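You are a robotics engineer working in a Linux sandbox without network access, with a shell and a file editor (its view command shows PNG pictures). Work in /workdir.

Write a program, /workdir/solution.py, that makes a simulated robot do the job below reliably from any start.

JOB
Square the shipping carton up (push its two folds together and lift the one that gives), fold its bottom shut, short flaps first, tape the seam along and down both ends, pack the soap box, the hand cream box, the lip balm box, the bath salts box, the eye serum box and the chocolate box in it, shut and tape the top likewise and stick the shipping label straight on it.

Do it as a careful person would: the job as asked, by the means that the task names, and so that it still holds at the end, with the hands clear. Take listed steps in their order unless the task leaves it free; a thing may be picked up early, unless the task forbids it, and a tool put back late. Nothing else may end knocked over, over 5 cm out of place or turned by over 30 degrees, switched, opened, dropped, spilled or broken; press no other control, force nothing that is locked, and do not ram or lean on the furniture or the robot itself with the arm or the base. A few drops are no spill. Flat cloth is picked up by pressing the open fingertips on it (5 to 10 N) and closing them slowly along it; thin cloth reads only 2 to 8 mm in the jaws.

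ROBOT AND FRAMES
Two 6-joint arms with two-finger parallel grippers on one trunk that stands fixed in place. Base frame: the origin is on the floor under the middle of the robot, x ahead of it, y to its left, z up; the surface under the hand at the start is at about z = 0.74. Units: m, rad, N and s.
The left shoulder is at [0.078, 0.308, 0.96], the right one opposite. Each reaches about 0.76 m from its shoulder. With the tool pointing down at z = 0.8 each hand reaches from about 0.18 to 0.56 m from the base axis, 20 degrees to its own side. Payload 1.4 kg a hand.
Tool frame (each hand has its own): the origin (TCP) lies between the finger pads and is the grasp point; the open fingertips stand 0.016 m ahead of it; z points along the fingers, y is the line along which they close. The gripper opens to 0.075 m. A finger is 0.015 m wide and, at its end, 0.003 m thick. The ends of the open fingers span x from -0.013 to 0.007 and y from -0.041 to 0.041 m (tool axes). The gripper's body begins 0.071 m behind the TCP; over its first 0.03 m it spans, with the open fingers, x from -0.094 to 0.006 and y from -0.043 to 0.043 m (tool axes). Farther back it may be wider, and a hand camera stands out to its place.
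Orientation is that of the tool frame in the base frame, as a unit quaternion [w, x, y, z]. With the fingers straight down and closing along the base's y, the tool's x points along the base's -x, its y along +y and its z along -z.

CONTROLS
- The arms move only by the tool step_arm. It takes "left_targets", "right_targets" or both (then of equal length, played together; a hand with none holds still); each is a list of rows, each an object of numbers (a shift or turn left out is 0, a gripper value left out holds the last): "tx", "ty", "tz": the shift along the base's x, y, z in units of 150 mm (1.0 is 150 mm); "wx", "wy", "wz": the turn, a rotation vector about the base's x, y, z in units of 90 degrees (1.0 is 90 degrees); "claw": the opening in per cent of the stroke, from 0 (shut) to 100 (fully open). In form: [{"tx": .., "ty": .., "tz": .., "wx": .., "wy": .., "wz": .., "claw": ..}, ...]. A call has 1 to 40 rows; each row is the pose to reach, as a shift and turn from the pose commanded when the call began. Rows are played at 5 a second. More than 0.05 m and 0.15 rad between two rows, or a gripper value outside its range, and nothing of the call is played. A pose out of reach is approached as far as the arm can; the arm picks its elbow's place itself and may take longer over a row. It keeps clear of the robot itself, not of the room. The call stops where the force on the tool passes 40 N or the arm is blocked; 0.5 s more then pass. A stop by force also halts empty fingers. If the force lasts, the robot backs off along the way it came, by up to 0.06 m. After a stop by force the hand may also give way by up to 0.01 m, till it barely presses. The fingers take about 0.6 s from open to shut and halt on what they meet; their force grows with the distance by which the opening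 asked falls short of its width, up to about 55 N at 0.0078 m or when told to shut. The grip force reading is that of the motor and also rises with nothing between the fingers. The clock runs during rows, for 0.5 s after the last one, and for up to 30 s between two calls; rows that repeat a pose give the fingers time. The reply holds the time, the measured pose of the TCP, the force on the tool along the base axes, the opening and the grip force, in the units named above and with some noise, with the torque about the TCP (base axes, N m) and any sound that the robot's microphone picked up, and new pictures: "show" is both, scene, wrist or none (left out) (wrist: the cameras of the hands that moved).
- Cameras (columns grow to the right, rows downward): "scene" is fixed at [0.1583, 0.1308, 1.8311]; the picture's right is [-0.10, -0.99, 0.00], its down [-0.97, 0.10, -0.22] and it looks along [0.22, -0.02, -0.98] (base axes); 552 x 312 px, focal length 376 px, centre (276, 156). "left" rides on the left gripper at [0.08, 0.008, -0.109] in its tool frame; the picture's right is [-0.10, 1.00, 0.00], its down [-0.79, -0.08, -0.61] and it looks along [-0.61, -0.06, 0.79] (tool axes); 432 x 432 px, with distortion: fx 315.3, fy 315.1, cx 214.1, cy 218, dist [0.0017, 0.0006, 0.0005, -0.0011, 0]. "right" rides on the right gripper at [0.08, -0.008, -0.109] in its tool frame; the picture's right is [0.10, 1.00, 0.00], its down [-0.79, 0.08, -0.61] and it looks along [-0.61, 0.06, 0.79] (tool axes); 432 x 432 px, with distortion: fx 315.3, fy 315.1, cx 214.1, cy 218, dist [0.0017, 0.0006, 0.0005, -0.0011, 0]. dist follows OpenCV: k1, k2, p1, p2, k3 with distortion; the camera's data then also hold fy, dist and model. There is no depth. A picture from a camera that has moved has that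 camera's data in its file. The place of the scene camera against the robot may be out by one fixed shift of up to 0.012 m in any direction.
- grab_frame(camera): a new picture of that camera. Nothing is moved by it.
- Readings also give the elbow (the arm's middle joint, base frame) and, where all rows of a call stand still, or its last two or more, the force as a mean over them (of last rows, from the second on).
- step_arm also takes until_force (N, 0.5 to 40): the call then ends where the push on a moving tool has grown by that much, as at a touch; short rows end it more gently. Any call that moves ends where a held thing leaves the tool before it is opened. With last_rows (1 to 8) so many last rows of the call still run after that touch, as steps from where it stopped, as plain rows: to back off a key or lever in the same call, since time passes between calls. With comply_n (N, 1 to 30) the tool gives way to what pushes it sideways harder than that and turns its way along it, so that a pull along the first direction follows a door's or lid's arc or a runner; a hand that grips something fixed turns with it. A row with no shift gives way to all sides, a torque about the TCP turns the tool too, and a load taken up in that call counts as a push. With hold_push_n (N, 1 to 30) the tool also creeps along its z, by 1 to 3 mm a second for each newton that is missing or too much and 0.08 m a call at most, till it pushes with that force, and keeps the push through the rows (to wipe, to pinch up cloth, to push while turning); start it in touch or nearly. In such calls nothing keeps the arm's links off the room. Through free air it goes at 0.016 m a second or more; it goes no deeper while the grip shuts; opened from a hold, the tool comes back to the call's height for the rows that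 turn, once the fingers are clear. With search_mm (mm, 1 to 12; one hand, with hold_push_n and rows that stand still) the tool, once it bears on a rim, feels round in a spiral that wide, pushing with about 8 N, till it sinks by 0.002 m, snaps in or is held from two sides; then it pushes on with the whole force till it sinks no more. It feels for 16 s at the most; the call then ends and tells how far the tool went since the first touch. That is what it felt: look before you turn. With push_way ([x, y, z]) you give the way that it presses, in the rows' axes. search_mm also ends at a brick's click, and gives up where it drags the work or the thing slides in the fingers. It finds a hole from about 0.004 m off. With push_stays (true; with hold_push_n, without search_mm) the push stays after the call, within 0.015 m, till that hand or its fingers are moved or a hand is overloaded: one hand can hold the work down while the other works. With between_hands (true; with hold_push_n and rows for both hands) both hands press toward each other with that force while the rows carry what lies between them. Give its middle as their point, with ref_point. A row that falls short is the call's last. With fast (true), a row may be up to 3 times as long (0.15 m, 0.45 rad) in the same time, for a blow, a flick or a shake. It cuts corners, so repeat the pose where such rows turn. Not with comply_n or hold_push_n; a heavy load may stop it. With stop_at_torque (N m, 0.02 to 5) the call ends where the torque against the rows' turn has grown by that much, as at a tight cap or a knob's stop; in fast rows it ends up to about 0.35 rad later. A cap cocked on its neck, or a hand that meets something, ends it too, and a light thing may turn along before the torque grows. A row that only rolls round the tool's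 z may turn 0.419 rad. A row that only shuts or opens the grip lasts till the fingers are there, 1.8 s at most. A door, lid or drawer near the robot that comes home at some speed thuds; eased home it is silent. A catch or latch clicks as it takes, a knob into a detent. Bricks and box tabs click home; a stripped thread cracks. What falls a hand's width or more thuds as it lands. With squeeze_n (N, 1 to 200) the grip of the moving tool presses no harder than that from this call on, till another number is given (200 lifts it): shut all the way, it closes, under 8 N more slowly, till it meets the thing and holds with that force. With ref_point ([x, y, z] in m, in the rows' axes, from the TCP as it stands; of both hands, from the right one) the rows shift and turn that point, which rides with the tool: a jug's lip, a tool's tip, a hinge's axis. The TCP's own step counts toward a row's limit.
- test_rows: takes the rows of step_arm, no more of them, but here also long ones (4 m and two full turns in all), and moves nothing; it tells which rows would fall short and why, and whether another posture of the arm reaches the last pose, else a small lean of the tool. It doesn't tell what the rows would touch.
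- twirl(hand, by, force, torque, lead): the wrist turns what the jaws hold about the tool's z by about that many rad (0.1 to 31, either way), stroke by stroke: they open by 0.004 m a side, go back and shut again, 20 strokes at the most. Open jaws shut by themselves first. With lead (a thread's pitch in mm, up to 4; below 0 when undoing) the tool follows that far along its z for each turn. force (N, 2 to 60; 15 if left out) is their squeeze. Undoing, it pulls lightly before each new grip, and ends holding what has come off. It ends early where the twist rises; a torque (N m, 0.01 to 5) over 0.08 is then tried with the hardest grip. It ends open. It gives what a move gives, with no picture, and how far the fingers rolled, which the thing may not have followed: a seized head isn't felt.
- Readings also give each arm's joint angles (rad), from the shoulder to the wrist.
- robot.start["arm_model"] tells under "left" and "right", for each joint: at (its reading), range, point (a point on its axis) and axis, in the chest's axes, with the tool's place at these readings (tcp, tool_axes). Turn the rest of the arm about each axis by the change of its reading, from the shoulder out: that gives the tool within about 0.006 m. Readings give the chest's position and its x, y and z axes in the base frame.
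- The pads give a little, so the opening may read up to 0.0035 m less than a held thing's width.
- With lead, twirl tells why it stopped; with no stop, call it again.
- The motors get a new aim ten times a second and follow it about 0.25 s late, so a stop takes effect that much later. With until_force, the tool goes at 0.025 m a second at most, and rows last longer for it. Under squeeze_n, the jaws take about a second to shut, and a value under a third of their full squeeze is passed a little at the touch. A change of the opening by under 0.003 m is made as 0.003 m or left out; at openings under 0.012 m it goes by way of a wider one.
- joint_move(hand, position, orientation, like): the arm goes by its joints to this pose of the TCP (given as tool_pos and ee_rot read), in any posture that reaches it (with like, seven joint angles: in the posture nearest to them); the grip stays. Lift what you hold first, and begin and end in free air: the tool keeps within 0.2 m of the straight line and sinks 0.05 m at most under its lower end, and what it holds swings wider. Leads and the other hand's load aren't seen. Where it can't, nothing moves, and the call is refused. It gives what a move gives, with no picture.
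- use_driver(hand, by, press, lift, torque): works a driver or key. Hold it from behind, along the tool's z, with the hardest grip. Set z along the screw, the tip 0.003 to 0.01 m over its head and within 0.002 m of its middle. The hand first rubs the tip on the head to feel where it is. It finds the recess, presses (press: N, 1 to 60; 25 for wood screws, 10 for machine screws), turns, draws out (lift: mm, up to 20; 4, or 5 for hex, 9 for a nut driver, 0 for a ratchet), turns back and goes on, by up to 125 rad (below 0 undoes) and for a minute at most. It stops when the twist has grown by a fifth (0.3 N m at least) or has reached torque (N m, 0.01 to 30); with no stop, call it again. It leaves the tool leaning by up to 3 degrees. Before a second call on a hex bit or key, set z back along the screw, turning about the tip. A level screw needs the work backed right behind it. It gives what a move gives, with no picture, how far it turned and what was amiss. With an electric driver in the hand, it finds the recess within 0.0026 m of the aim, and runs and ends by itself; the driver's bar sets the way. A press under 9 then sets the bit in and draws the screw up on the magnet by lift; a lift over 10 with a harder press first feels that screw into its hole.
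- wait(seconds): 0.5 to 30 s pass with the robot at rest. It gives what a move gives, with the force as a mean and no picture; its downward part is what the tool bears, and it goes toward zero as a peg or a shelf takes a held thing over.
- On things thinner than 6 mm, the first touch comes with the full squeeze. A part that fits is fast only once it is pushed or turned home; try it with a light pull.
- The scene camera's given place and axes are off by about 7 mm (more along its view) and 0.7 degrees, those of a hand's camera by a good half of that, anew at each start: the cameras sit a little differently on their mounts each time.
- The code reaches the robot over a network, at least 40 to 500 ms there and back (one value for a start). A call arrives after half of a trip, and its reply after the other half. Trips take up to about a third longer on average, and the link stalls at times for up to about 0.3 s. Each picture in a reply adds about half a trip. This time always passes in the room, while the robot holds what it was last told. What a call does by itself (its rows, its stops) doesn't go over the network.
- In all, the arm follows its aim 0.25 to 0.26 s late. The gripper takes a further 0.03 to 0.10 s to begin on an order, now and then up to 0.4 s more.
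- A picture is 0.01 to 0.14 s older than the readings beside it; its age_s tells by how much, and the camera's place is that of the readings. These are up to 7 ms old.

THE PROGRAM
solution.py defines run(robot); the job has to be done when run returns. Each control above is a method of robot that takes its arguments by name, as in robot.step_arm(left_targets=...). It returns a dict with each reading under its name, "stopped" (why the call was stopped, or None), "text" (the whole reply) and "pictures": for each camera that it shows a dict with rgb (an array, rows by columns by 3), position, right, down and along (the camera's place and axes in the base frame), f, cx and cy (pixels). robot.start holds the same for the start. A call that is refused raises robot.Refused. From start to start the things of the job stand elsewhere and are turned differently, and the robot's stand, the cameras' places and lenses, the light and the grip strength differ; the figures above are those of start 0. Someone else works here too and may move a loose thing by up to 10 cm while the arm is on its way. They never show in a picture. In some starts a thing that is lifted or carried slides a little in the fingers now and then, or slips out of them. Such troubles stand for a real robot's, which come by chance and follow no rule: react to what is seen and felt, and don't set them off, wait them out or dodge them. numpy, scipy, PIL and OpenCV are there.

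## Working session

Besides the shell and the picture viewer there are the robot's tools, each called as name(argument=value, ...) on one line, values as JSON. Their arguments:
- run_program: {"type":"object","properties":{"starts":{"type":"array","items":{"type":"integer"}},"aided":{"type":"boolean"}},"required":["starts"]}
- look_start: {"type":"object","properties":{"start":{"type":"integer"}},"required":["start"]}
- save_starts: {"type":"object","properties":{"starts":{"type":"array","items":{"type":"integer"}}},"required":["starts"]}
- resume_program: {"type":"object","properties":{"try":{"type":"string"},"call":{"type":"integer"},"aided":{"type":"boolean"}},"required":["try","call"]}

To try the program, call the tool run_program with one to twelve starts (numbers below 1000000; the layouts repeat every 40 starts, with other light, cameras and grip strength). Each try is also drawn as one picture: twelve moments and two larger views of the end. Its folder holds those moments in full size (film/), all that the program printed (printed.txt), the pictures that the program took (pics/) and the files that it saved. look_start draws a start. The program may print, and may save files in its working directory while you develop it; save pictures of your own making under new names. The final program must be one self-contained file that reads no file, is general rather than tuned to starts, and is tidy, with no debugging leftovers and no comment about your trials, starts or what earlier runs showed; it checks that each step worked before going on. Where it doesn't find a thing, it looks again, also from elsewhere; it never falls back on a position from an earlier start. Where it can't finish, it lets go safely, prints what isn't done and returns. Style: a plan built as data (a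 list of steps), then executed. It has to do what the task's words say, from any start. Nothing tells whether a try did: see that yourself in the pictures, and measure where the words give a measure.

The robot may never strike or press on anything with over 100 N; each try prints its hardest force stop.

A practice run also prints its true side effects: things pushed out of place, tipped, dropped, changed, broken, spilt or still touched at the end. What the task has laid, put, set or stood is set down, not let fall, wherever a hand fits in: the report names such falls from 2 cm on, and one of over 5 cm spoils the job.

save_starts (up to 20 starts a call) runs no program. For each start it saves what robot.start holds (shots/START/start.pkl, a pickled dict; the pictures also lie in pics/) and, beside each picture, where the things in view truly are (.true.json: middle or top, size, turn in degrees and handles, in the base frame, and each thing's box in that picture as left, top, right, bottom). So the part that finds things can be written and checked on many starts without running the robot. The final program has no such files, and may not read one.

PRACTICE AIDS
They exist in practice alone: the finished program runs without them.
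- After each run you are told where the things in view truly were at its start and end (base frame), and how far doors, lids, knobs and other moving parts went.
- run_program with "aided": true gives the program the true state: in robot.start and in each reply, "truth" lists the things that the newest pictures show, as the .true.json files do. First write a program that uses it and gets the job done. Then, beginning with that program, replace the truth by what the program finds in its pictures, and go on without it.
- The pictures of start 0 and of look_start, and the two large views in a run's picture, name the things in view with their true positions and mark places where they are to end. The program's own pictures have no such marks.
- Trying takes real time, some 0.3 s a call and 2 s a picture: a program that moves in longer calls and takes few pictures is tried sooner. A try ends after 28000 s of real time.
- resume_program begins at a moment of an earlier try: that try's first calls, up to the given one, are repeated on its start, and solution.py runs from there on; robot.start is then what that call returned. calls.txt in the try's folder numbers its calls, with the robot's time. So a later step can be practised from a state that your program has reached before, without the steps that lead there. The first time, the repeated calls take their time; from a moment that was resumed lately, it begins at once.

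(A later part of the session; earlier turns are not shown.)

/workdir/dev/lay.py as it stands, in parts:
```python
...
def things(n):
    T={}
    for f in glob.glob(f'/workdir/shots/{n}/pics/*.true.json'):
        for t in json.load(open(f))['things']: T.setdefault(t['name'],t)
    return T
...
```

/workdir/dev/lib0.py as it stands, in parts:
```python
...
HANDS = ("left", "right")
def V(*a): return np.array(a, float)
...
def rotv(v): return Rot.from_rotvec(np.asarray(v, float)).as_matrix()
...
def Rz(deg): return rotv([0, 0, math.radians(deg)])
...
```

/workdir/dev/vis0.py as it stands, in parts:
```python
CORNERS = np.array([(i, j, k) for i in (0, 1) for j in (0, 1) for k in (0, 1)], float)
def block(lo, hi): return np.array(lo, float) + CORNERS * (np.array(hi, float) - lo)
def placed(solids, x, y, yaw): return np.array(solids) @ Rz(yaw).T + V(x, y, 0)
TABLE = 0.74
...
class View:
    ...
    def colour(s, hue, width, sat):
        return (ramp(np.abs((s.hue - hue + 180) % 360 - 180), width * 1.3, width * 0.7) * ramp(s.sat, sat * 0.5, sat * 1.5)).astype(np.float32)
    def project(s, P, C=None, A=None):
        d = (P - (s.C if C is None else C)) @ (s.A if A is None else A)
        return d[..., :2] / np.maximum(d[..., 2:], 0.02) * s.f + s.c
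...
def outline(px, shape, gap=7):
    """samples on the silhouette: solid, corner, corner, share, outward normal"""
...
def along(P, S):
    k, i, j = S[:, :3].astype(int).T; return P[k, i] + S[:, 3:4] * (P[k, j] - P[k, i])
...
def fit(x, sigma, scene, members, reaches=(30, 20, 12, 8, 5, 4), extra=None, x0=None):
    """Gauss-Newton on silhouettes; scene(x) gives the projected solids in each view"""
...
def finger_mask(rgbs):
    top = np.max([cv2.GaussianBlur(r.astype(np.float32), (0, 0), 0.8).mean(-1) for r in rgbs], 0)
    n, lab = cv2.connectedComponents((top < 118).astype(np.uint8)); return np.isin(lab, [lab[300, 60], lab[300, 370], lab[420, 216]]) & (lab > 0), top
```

```bash
cd /workdir/dev; cat > /tmp/geo.py <<'E'
import sys,pickle; sys.path.insert(0,'/workdir/dev')
exec(open('/workdir/dev/lib0.py').read()); exec(open('/workdir/dev/vis0.py').read()); from lay import things
O=pickle.load(open('/tmp/idf.pkl','rb'))
def solids(g):
    e,il,is_,L,S,zt=g; out=[]
    for y0,y1,z0,z1,long in ((-0.035,0.185,0,0,1),(-0.185,-0.035,0.005,0,0),(0.035,0.185,0.0087+zt,0.0035,0),(-0.185,0.035,0.0087+zt,0.0087+zt,1)):
        for half,ins in ((0.048,-e),((L,il) if long else (S,is_))):
            P=block((-half,y0+ins,0),(half,y1-ins,0.0035)); P[:,2]+=TABLE+np.where(CORNERS[:,1]>0,z1,z0); out.append(P)
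    return np.array(out)
k=0
for st in (13,0,5,19,27,31):
    D=pickle.load(open(f'/workdir/runs/059_start{st}/views.pkl','rb')); t=things(st)['shipping carton']; yaw=t['yaw']+90; c=V(*t['centre'])+Rz(yaw)@V(0,-0.075,0)
    for h in HANDS:
        vs=[v for v in D['views'] if v['h']==h]; fm,top=finger_mask([v['pic']['rgb'] for v in vs]); bl=cv2.dilate(fm.astype(np.uint8),np.ones((7,7)))>0; bl[340:]=True
        W=[View(v['pic'],bl) for v in vs]; M=[(w.colour(-58,16,0.19),bl|(cv2.dilate((w.sat>0.62).astype(np.uint8),np.ones((5,5)))>0)) for w in W]
        X=[o['x'] for o in O if o['st']==st and o['h']==h]
        def scene(x):
            P=placed(solids(x[:6]),c[0],c[1],yaw); out=[]
            for i,(w,v) in enumerate(zip(W,vs)):
                a=x[6+6*i:12+6*i]; R=rotv(a[:3]); p=v['pose'][0]; out.append(w.project(P,p+a[3:]+R@(w.C-p),R@w.A))
            return out
        x,info=fit(np.r_[0.001,0.002,0.002,0.1235,0.116,0,np.ravel(X)],[0.0001]+[0.003]*5+([0.03]*3+[0.01]*3)*len(W),scene,M,reaches=(6,4,4))
        print(st,h[0],(x[:6]*1000).round(1),(np.sqrt(np.diag(info['cov']))[:6]*1000).round(1),round(info['hit'],2),round(info['rms'],2))
        if st==13 and h=='right':
            ims=[]
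            for i in (0,3,4,10):
                im=cv2.resize(W[i].rgb[...,::-1],None,fx=2,fy=2,interpolation=cv2.INTER_CUBIC); px=scene(x)[i]
                for u in along(px,outline(px,(432,432))): cv2.circle(im,tuple(np.round((u*2+0.5)*8).astype(int)),8,(255,0,0),-1,cv2.LINE_AA,3)
                ims.append(im[:600])
            cv2.imwrite('/tmp/m.png',np.vstack([np.hstack(ims[:2]),np.hstack(ims[2:])]))
    if st==5: break
E
time python3 /tmp/geo.py
```

```text
13 l [  1.    2.9   2.7 123.2 119.4  -2.7] [0.1 0.3 0.3 0.4 0.6 0.4] 1.0 0.38
13 r [  1.    2.7   2.9 123.9 119.3  -2.9] [0.1 0.3 0.3 0.5 0.7 0.5] 1.01 0.41
0 l [  1.    2.5   2.2 123.4 119.3  -1. ] [0.1 0.3 0.4 0.4 0.7 0.7] 1.0 0.5
0 r [  1.    2.9   3.  123.9 119.2  -3.4] [0.1 0.3 0.3 0.6 0.8 0.4] 1.0 0.4
5 l [  1.    3.1   2.6 123.4 119.   -3. ] [0.1 0.3 0.3 0.4 0.6 0.4] 1.0 0.41
5 r [  1.    2.7   3.1 123.4 118.5  -2.5] [0.1 0.3 0.3 0.5 0.8 0.5] 1.0 0.41
real	0m4.122s
user	0m5.602s
sys	0m0.197s
```

View /tmp/m.png

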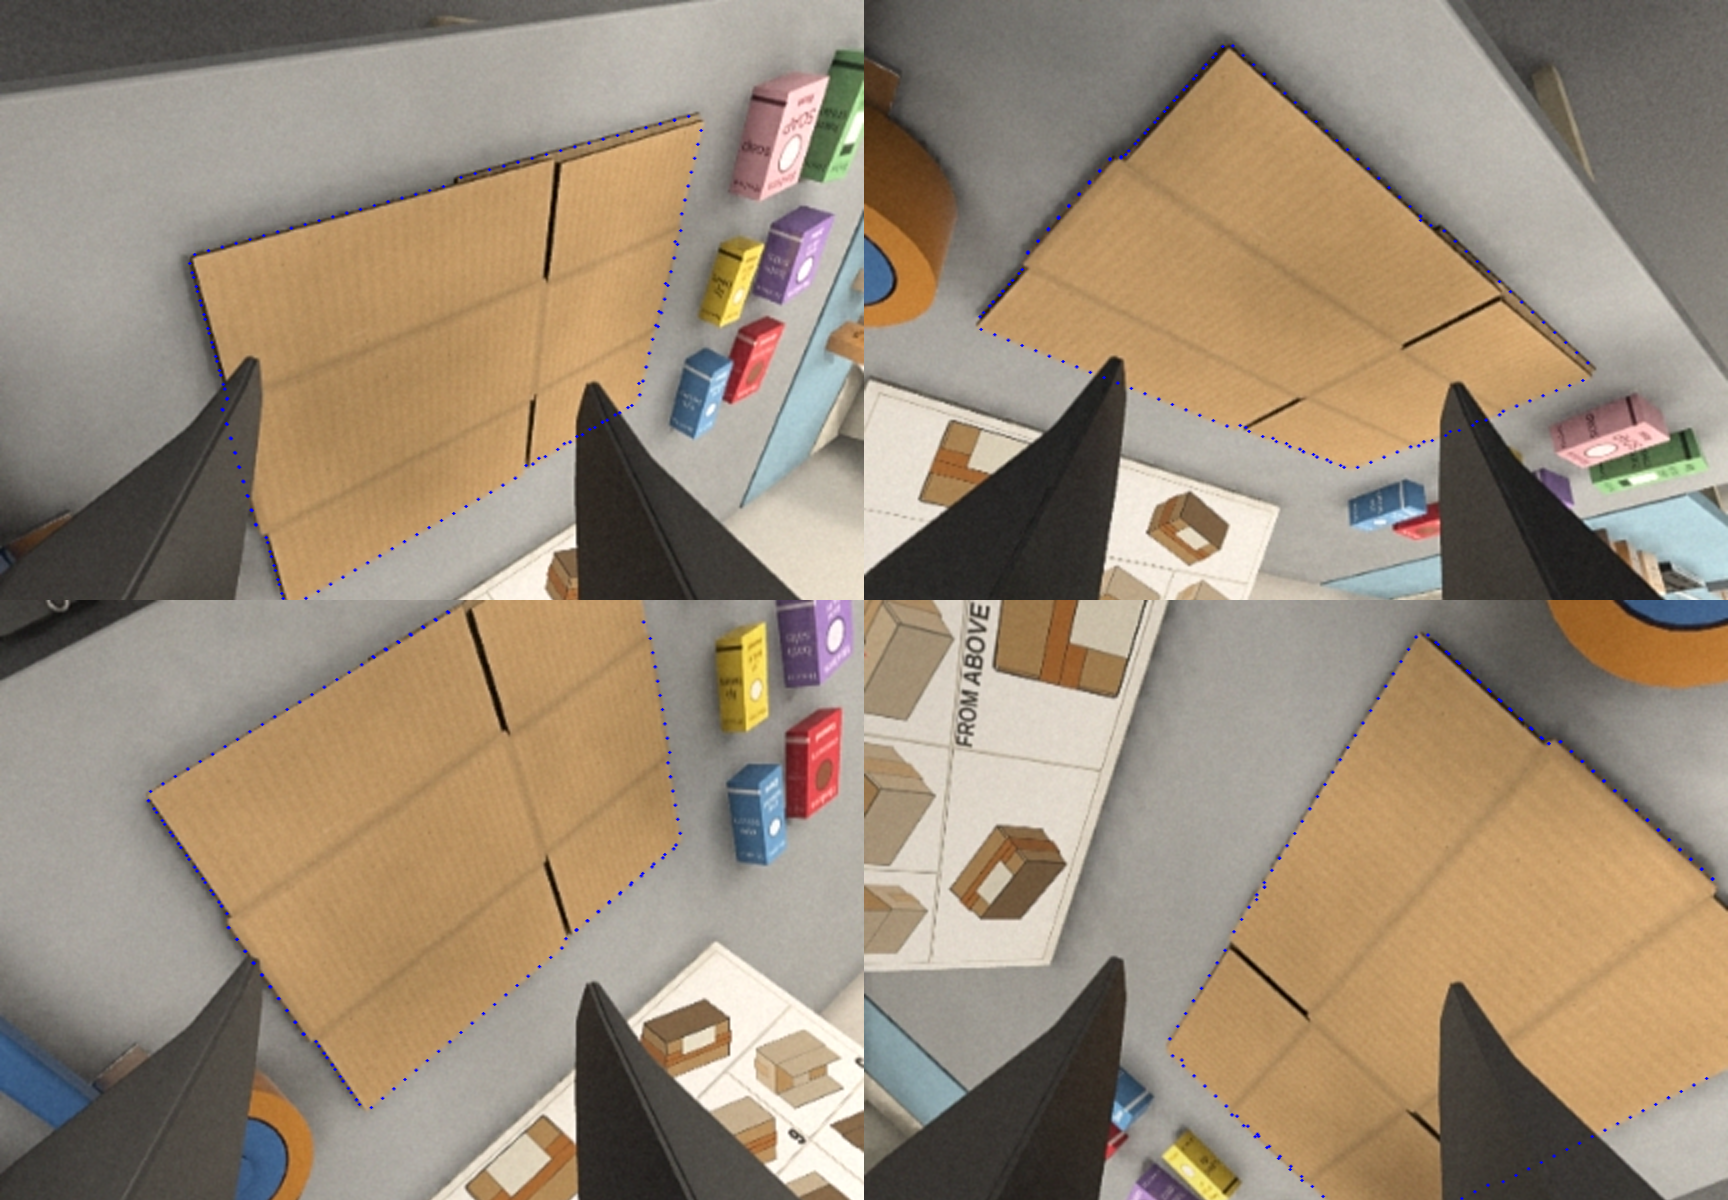

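```bash
cd /workdir; ls dev; wc -l dev/lib*.py dev/vis0.py
```

```text
_res.py
aik.py
crop.py
dry.py
e1.py
e10.py
e11.py
e12.py
e13.py
e14.py
e15.py
e16.py
e17.py
e18.py
e19.py
e2.py
e20.py
e21.py
e22.py
e23.py
e24.py
e25.py
e26.py
e3.py
e4.py
e5.py
e6.py
e7.py
e8.py
e9.py
geo.py
last.sh
lay.py
lib0.py
lib1.py
lib2.py
lib3.py
mk.sh
mont.py
pe.py
r2.py
r3.py
reach.py
res.py
t0.py
vis0.py
  284 dev/lib0.py
   78 dev/lib1.py
   47 dev/lib2.py
   30 dev/lib3.py
   76 dev/vis0.py
  515 total
```

```bash
cd /workdir/dev; cat lib0.py
```

```text
import math, time
import numpy as np
import cv2
from scipy.spatial.transform import Rotation as Rot

MODEL = {'arm_model': {'left': {'at': [-0.09041, 0.15795, 0.0, 1.75493, 1.22819, 1.58371, -0.09669], 'range': [[-2.58309, 3.01942], [-1.53589, 2.05949], [0.0, 0.0], [0.03491, 3.05433], [-1.53589, 1.53589], [0.03491, 3.10669], [-2.05949, 2.05949]], 'point': [[0.06, 0.3, -0.0409], [0.0799, 0.3018, 0.0], [0.0799, 0.3018, 0.0], [0.1213, 0.3055, 0.2607], [0.3712, 0.3282, 0.2351], [0.4105, 0.3318, 0.1611], [0.3712, 0.3287, 0.1258]], 'axis': [[0.0, 0.0, -1.0], [-0.0902, 0.9959, 0.0], [0.0, 0.0, 0.0], [-0.0902, 0.9959, 0.0], [-0.0902, 0.9959, 0.0], [0.9959, 0.0902, 0.0005], [0.0006, -0.013, 0.9999]], 'slides': [False, False, False, False, False, False, False], 'tcp': [0.3271, 0.3306, -0.0052], 'tool_axes': [[-1.0, 0.0064, 0.0007], [0.0064, 0.9999, 0.013], [-0.0006, 0.013, -0.9999]]}, 'right': {'at': [0.78976, 0.33807, 0.0, 1.52751, 1.27479, 1.57272, 0.78697], 'range': [[-2.58309, 3.01942], [-1.53589, 2.05949], [0.0, 0.0], [0.03491, 3.05433], [-1.53589, 1.53589], [0.03491, 3.10669], [-2.05949, 2.05949]], 'point': [[0.06, -0.3, -0.0409], [0.0741, -0.2858, 0.0], [0.0741, -0.2858, 0.0], [0.1357, -0.2236, 0.2491], [0.313, -0.0447, 0.2353], [0.3409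, -0.0166, 0.1613], [0.3132, -0.0447, 0.126]], 'axis': [[0.0, 0.0, 1.0], [-0.7102, 0.704, 0.0], [0.0, 0.0, 0.0], [-0.7102, 0.704, 0.0], [-0.7102, 0.704, 0.0], [-0.704, -0.7102, -0.0012], [0.0022, -0.0005, -1.0]], 'slides': [False, False, False, False, False, False, False], 'tcp': [0.2695, -0.0449, -0.0051], 'tool_axes': [[-1.0, -0.0028, -0.0022], [-0.0028, 1.0, -0.0005], [0.0022, -0.0005, -1.0]]}}, 'chest position': [-0.0, 0.0, 0.9602]}
KP = np.array([80, 80, 80, 10, 10, 10.0])
HANDS = ("left", "right")
def V(*a): return np.array(a, float)
def unit(v):
    v = np.asarray(v, float); return v / (np.linalg.norm(v) + 1e-12)
def rotv(v): return Rot.from_rotvec(np.asarray(v, float)).as_matrix()
def logr(R): return Rot.from_matrix(R).as_rotvec()
def quat_to_R(q): return Rot.from_quat([q[1], q[2], q[3], q[0]]).as_matrix()
def R_to_quat(R):
    x, y, z, w = Rot.from_matrix(R).as_quat(); return [float(w), float(x), float(y), float(z)]
def frame(z, x=None, y=None):
    z = unit(z)
    if x is not None:
        x = unit(np.asarray(x, float) - z * np.dot(x, z)); y = np.cross(z, x)
    else:
        y = unit(np.asarray(y, float) - z * np.dot(y, z)); x = np.cross(y, z)
    return np.stack([x, y, z], 1)
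def Rz(deg): return rotv([0, 0, math.radians(deg)])
def Ry(deg): return rotv([0, math.radians(deg), 0])
def Rx(deg): return rotv([math.radians(deg), 0, 0])
DOWN = frame([0, 0, -1], x=[-1, 0, 0])

def rodr(a, t):
    K = np.array([[0, -a[2], a[1]], [a[2], 0, -a[0]], [-a[1], a[0], 0]])
    return np.eye(3) + math.sin(t) * K + (1 - math.cos(t)) * K @ K

L1, L2, OFF, L3, LZ, LX, R0, ZS = 0.264, 0.2523, -0.240, 0.074, 0.1664, 0.044, 0.02, 0.9602
LIM = np.array([[-2.583, 3.019], [-1.536, 2.059], [0.035, 3.054], [-1.536, 1.536], [0.035, 3.107], [-2.059, 2.059]])
def aik(h, p, R):
    """joint angles and margin (rad; negative = out of range or reach)"""
    sg = 1 if h == 'right' else -1
    W = p - LZ * R[:, 2] - LX * R[:, 0] - V(0.06, -0.3 * sg, ZS)
    az = math.atan2(W[1], W[0]); er = V(math.cos(az), math.sin(az), 0); et = V(-er[1], er[0], 0)
    z = R[:, 2]; b = math.asin(max(-1, min(1, z @ et))); phi = math.atan2(z @ er, -z[2])
    if phi < -2: phi += 2 * math.pi
    x0 = -(math.cos(phi) * er + math.sin(phi) * V(0, 0, 1)); c = math.atan2(R[:, 0] @ np.cross(z, x0), R[:, 0] @ x0)
    r = math.hypot(W[0], W[1]) - R0 - L3 * math.sin(phi); hh = W[2] + L3 * math.cos(phi)
    d = math.hypot(r, hh); ce = (d * d - L1 * L1 - L2 * L2) / (2 * L1 * L2)
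    e = math.acos(max(-1, min(1, ce)))
    q2 = math.atan2(r, hh) - math.atan2(L2 * math.sin(e), L1 + L2 * math.cos(e)); q3 = e - OFF
    q = V(az * sg, q2, q3, math.pi - phi - q2 - q3, math.pi / 2 - sg * b, sg * c)
    m = min(np.minimum(q - LIM[:, 0], LIM[:, 1] - q).min(), (L1 + L2 - 0.003 - d) * 10)
    return q, m
def reachable(h, p, R):
    q, m = aik(h, p, R)
    if m > 0.012: return p, R
    q2 = np.clip(q, LIM[:, 0] + 0.012, LIM[:, 1] - 0.012); q2[2] = max(q2[2], 0.50)
    if q2[2] != q[2]: q2[1] -= (q2[2] - q[2]) * 0.49; q2[3] = np.clip(q2[3] - (q2[2] - q[2]) * 0.51, LIM[3, 0] + 0.012, LIM[3, 1] - 0.012)
    p2, R2 = afk(h, q2); print(f"  clip {h} {p.round(3)} q={q.round(2)} by {np.linalg.norm(p2 - p) * 1000:.0f} mm {np.degrees(np.linalg.norm(logr(R2 @ R.T))):.0f} deg")
    return p2, R2
class Kin:
    IDX = [0, 1, 3, 4, 5, 6]
    def __init__(s, start, hand):
        m = start["arm_model"][hand]
        c = np.array(start["chest position"]); 
        s.at = np.array(m["at"])[s.IDX]; s.lim = np.array(m["range"])[s.IDX]
        s.pt = np.array(m["point"])[s.IDX] + c
        s.ax = np.array([unit(a) for a in np.array(m["axis"])[s.IDX]])
        s.p0 = np.array(m["tcp"]) + c
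        s.R0 = Rot.from_matrix(np.array(m["tool_axes"]).T).as_matrix()
    def fk(s, q, full=False):
        R = np.eye(3); t = np.zeros(3); P = []; A = []
        for i in range(6):
            P.append(R @ s.pt[i] + t); A.append(R @ s.ax[i])
            r = rodr(s.ax[i], q[i] - s.at[i])
            t = t + R @ (s.pt[i] - r @ s.pt[i]); R = R @ r
        p = R @ s.p0 + t
        if full: return p, R @ s.R0, np.array(P), np.array(A)
        return p, R @ s.R0
    def jac(s, q):
        p, R, P, A = s.fk(q, True)
        return np.vstack([np.cross(A, p - P).T, A.T])
    def ik(s, p, R, q0, n=60):
        q = np.array(q0, float)
        for _ in range(n):
            pp, RR, P, A = s.fk(q, True)
            e = np.r_[p - pp, 0.2 * logr(R @ RR.T)]
            if e @ e < 1e-9: break
            J = np.vstack([np.cross(A, pp - P).T, 0.2 * A.T])
            dq = J.T @ np.linalg.solve(J @ J.T + 1e-4 * np.eye(6), e)
            dq *= min(1, 0.5 / (np.abs(dq).max() + 1e-9))
            q = np.clip(q + dq, s.lim[:, 0], s.lim[:, 1])
        return q, float(np.linalg.norm(e))
    def margin(s, q): return float(np.minimum(q - s.lim[:, 0], s.lim[:, 1] - q).min())

class Bot:
    def __init__(s, robot):
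        s.r = robot; s.last = robot.start; s.n = 0
        s.kin = {h: Kin(robot.start if "arm_model" in robot.start else MODEL, h) for h in HANDS}
        s.cmd = {h: s.pose(h) for h in HANDS}
        if "RES" in globals():
            s.n = RES["n"]; s.cmd = {h: (np.array(p), Rot.from_matrix(R).as_matrix()) for h, (p, R) in RES["cmd"].items()}
    def pose(s, h): return np.array(s.last[h + "_tool_pos"]), quat_to_R(s.last[h + "_ee_rot"])
    def q(s, h): return np.array(s.last[h + "_joint angles"])[Kin.IDX]
    def force(s, h): return np.array(s.last[h + "_contact_force"])
    def take(s, rep):
        s.n += 1
        s.last = {**s.last, **rep}; return rep
    def log(s):
        import pickle
        with open("log.pkl", "ab") as f:
            pickle.dump(dict(n=s.n, cmd=dict(s.cmd), **{k: v for k, v in s.last.items() if k != "pictures"}), f)
    def bias(s, h, p, R, F, at=None, M=(0, 0, 0)):
        """pose to command so that the tool stands at p, R while it exerts F at the point 'at'"""
        k = s.kin[h]; q, m = aik(h, np.array(p, float), R)
        if m < 0: print('  bias IK', h, np.round(p, 3), q.round(2), round(m, 2))
        F = np.array(F, float); M = np.array(M, float) + (np.cross(np.array(at) - p, F) if at is not None else 0)
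        p0, R0_ = k.fk(q); p1, R1 = k.fk(q + k.jac(q).T @ np.r_[F, M] / KP)
        return np.array(p) + p1 - p0, R1 @ R0_.T @ R
    def play(s, paths, **kw):
        """paths: hand -> list of (p, R, claw)"""
        n = max(len(p) for p in paths.values())
        paths = {h: [(*reachable(h, p, R), c) for p, R, c in path] for h, path in paths.items()}
        for i in range(0, n, 40):
            a = {}
            for h, path in paths.items():
                path = (path + [path[-1]] * (n - len(path)))[i:i + 40]
                p0, R0 = s.cmd[h]; rows = []
                for p, R, c in path:
                    t = (p - p0) / 0.15; w = logr(R @ R0.T) / (math.pi / 2)
                    row = dict(zip(("tx", "ty", "tz", "wx", "wy", "wz"), map(float, np.r_[t, w])))
                    if c is not None: row["claw"] = float(c)
                    rows.append(row)
                a[h + "_targets"] = rows
            rep = s.take(s.r.step_arm(**a, **kw))
            for h, path in paths.items():
                pp = (path + [path[-1]] * (n - len(path)))[i:i + 40][-1]
                s.cmd[h] = (pp[0], pp[1])
            extra = [l for l in rep["text"].split("\n") if not l.startswith(("t:", "left_", "right_", "left joints", "right joints", "chest", "truth", "stops so far"))]
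            if extra: print(f"  [{s.n}] NOTE", [e[:110] for e in extra])
            if rep["stopped"] or any("short" in l or "reach" in l for l in extra):
                for h in (HANDS if rep["stopped"] else paths): s.cmd[h] = s.pose(h)
                break
        s.log()
        return rep
    def line(s, a, b, step=0.03, rstep=0.12, claw=None, n=None):
        (p0, R0), (p1, R1) = a, b
        w = logr(R1 @ R0.T)
        n = n or max(1, math.ceil(np.linalg.norm(p1 - p0) / step), math.ceil(np.linalg.norm(w) / rstep))
        return [(p0 + (p1 - p0) * k / n, rotv(w * k / n) @ R0, claw) for k in range(1, n + 1)]
    def go(s, step=0.03, claw=None, kw={}, **tg):
        paths = {}
        for h, way in tg.items():
            if isinstance(way, tuple): way = [way]
            cur = s.cmd[h]; path = []
            for p, R in way:
                b = (np.array(p, float), cur[1] if R is None else R)
                path += s.line(cur, b, step, claw=claw); cur = b
            paths[h] = path
        return s.play(paths, **kw)
    def grab(s, cam):
        rep = s.take(s.r.grab_frame(camera=cam)); return rep["pictures"][cam]
    def show(s, tag="", hands=HANDS):
        for h in hands:
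            p, R = s.pose(h); pc, Rc = s.cmd[h]
            print(f"[{s.n}] {tag} t={s.last['t']:.1f} {h[0]} p={p.round(4)} err={((p-pc)*1000).round(1)} rerr={np.degrees(logr(R@Rc.T)).round(1)} F={s.force(h)} op={s.last[h+'_opening']} q={s.q(h).round(2)}")
    def truth(s, name):
        for t in s.last.get("truth", []):
            if t["name"] == name: return t
    def grip(s, h, claw, n=4, **kw):
        p, R = s.cmd[h]
        return s.play({h: [(p, R, claw)] * n}, **kw)
    def settle(s, h, p, R, n=2):
        for _ in range(n):
            pm, Rm = s.pose(h); pc, Rc = s.cmd[h]
            s.go(**{h: (pc + (p - pm), R @ Rm.T @ Rc)})
def cam_pose(hand, eye, at, up):
    """tool pose that puts the hand camera at eye looking at 'at' with picture-up 'up'"""
    sg = 1 if hand == "right" else -1
    along = unit([-0.61, 0.06 * sg, 0.79]); down = unit([-0.79, 0.08 * sg, -0.61])
    C = frame(along, y=down)
    W = frame(np.array(at) - np.array(eye), y=-np.array(up, float))
    R = W @ C.T
    return np.array(eye) - R @ V(0.08, -0.008 * sg, -0.109), R
def carton_state(b):
    out = []; head = ""
    for t in b.last.get("truth", []):
        n = t["name"]
        if n == "shipping carton": head = f"C{t['centre']} yaw {t['yaw']} tilt {t['tilt']}"
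        elif n.startswith("shipping carton") and "now" in t:
            w = n.split()[2:4]
            out.append(w[0][0].upper() + w[1][0] + f"={t['now']:g}")
    return " ".join([head] + sorted(out))
def snap(b, tag="", cam="scene"):
    b.grab(cam); print(f"[{b.n}] {tag}:", carton_state(b))
def brief(b, tag="", hands=HANDS):
    s = f"[{b.n}] {tag} t={b.last['t']:.0f}"
    for h in hands:
        p, R = b.pose(h); pc, Rc = b.cmd[h]
        s += f" | {h[0]} {p.round(3)} e{((p-pc)*1000).round(0)} r{np.degrees(logr(R@Rc.T)).round(0)} F{b.force(h).round(0)} op{b.last[h+'_opening']*1000:.0f}"
    print(s.replace(". ", " ").replace(".]", "]"))
np.set_printoptions(suppress=True, linewidth=200)
class Finger:
    """a hand used as a pusher: tip = point in tool frame"""
    def __init__(s, b, h, R, T=(0, 0, 0.016)): s.b, s.h, s.R, s.T = b, h, R, np.array(T, float)
    def __call__(s, tip, F=(0, 0, 0), R=None):
        R = s.R if R is None else R
        return s.b.bias(s.h, np.array(tip, float) - R @ s.T, R, F, tip)
    def at(s):
        p, R = s.b.pose(s.h); return p + R @ s.T
    def go(s, *tips, F=(0, 0, 0), step=0.03, **k): return s.b.go(step=step, **{s.h: [s(t, F) for t in tips]}, **k)

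def hover(F, tip, n=2):
    """bring the measured tip to 'tip' by correcting the command"""
    b = F.b
    for _ in range(n):
        e = np.array(tip) - F.at()
        if np.linalg.norm(e) < 0.0012: break
        p, R = b.cmd[F.h]; b.go(**{F.h: (p + e, R)})
def shift(b, h, *ds, step=0.01, **k):
    p, R = b.cmd[h]
    return b.go(step=step, **{h: [(p + np.array(d, float), R) for d in ds]}, **k)
def sync(b, ps, step=0.012, claw=None, **kw):
    """both hands through the same list of waypoints, in step"""
    path = {h: [] for h in ps[0]}; cur = dict(b.cmd)
    for p in ps:
        st = p.get("step", step); hs = [h for h in HANDS if h in p]
        n = max(len(b.line(cur[h], p[h], st)) for h in hs)
        for h in hs: path[h] += b.line(cur[h], p[h], n=n, claw=p.get("claw", claw)); cur[h] = p[h]
    return b.play({h: v for h, v in path.items() if h in HANDS}, **kw)
def wall_angle(b):
    for t in b.last.get("truth", []):
        if t["name"].endswith(("left wall", "right wall")): return t["now"]
        if t["name"].endswith("back wall"): return 180 - t["now"]
def afk(h, q):
    sg = 1 if h == 'right' else -1
    az = q[0] * sg; phi = math.pi - q[1] - q[2] - q[3]; b = (math.pi / 2 - q[4]) * sg; c = q[5] * sg
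    er = V(math.cos(az), math.sin(az), 0); et = V(-er[1], er[0], 0); ez = V(0, 0, 1)
    z = math.cos(b) * (math.sin(phi) * er - math.cos(phi) * ez) + math.sin(b) * et
    x0 = -(math.cos(phi) * er + math.sin(phi) * ez); x = math.cos(c) * x0 + math.sin(c) * np.cross(z, x0)
    e = q[2] + OFF
    r = R0 + L1 * math.sin(q[1]) + L2 * math.sin(q[1] + e) + L3 * math.sin(phi); hh = L1 * math.cos(q[1]) + L2 * math.cos(q[1] + e) - L3 * math.cos(phi)
    return V(0.06, -0.3 * sg, ZS) + r * er + hh * ez + LZ * z + LX * x, np.stack([x, np.cross(z, x), z], 1)
def jline(h, a, b, step=0.035, rstep=0.12, claw=None):
    qa, qb = aik(h, *a)[0], aik(h, *b)[0]
    for n in range(1, 200):
        P = [afk(h, qa + (qb - qa) * k / n) for k in range(n + 1)]
        if all(np.linalg.norm(u[0] - v[0]) < step and np.linalg.norm(logr(u[1] @ v[1].T)) < rstep for u, v in zip(P, P[1:])): break
    return [(p, R, claw) for p, R in P[1:-1]] + [(b[0], b[1], claw)]
def jgo(b, claw=None, **tg):
    return b.play({h: jline(h, b.cmd[h], t, claw=claw) for h, t in tg.items()})
ROLLER = V(0.141, -0.05, 0); GRIP = V(-0.06, -0.018, -0.004); COM = V(0.01, 0, 0)
def gunR(U, sig=90):
    u = V(0, math.cos(math.radians(U)), math.sin(math.radians(U))); w = V(-1, 0, 0)
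    return Rz(sig - 90) @ np.stack([u, np.cross(w, u), w], 1)
class Gun:
    def __init__(s, b, T, grip=GRIP): s.b, s.T, s.g = b, T, grip
    def __call__(s, at, G, ref=ROLLER, F=(0, 0, 0), wt=4.6):
        o = np.array(at) - G @ ref; p = o + G @ s.g; F = np.array(F, float); W = V(0, 0, wt)
        return s.b.bias('right', p, G @ s.T, F + W, M=np.cross(o + G @ COM - p, W) + np.cross(np.array(at) - p, F))
    def at(s, ref=ROLLER):
        p, R = s.b.pose('right'); return p + R @ s.T.T @ (ref - s.g)
def look_pose(hand, eye, at, up=(0, 0, -1), off=20):
    sg = 1 if hand == "right" else -1
    along = unit([-0.61, 0.06 * sg, 0.79]); down = unit([-0.79, 0.08 * sg, -0.61]); a = math.radians(off)
    C = frame(along * math.cos(a) - down * math.sin(a), y=down)
    R = frame(np.array(at) - np.array(eye), y=-np.array(up, float)) @ C.T
    return np.array(eye) - R @ V(0.08, -0.008 * sg, -0.109), R
SIDE = {'left': 1, 'right': -1}
def turn(b, c0, yaw0, c1, yaw1, sense=1, p0=65, p1=-22, lean=52, roll=-80, F=6, half=0.1135, zc=0.90, look=None):
    """c0: grip middle now, c1: grip middle after the quarter turn"""
    if sense < 0: p0, p1 = p1, p0
    def pose(c, yaw, pitch, F, out=0):
        Y = Rz(yaw); d = {}
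        for h in HANDS:
            s = SIDE[h]; R = Y @ Ry(-pitch) @ Rx(-s * lean) @ Rz(-s * roll) @ DOWN
            d[h] = Finger(b, h, R, (0.004, 0, 0.016))(c + Y @ V(0, s * (half + out), 0), Y @ V(0, -s * F, 0))
        return d
    up = V(0, 0, 1)
    sync(b, [pose(c0 + 0.05 * up, yaw0, p0, 0, 0.07)], step=0.03, claw=0)
    sync(b, [dict(pose(c0, yaw0, p0, 0, 0.025), step=0.025), pose(c0, yaw0, p0, 0), pose(c0, yaw0, p0, F)]); brief(b, 'held'); look and look()
    ps = []
    for k in np.linspace(0, 1, 9):
        c = c0 + (c1 - c0) * k; a = math.radians(90 * k)
        c[2] += 0.012 + (zc - 0.012 - (c0[2] + c1[2]) / 2) * math.sin(2 * a) ** 0.7 * (0 < k < 1)
        ps.append(dict(pose(c, yaw0 + (yaw1 - yaw0) * k, p0 + (p1 - p0) * k, F), step=0.02))
    for pp in ([ps] if not look else [ps[:2], ps[2:4], ps[4:6], ps[6:8], ps[8:]]): sync(b, pp); brief(b, 'turned'); look and look()
    sync(b, [dict(pose(c1 - 0.006 * up, yaw1, p1, F), step=0.005), pose(c1 - 0.003 * up, yaw1, p1, 0), pose(c1, yaw1, p1, 0, 0.025)]); brief(b, 'down'); look and look()
```

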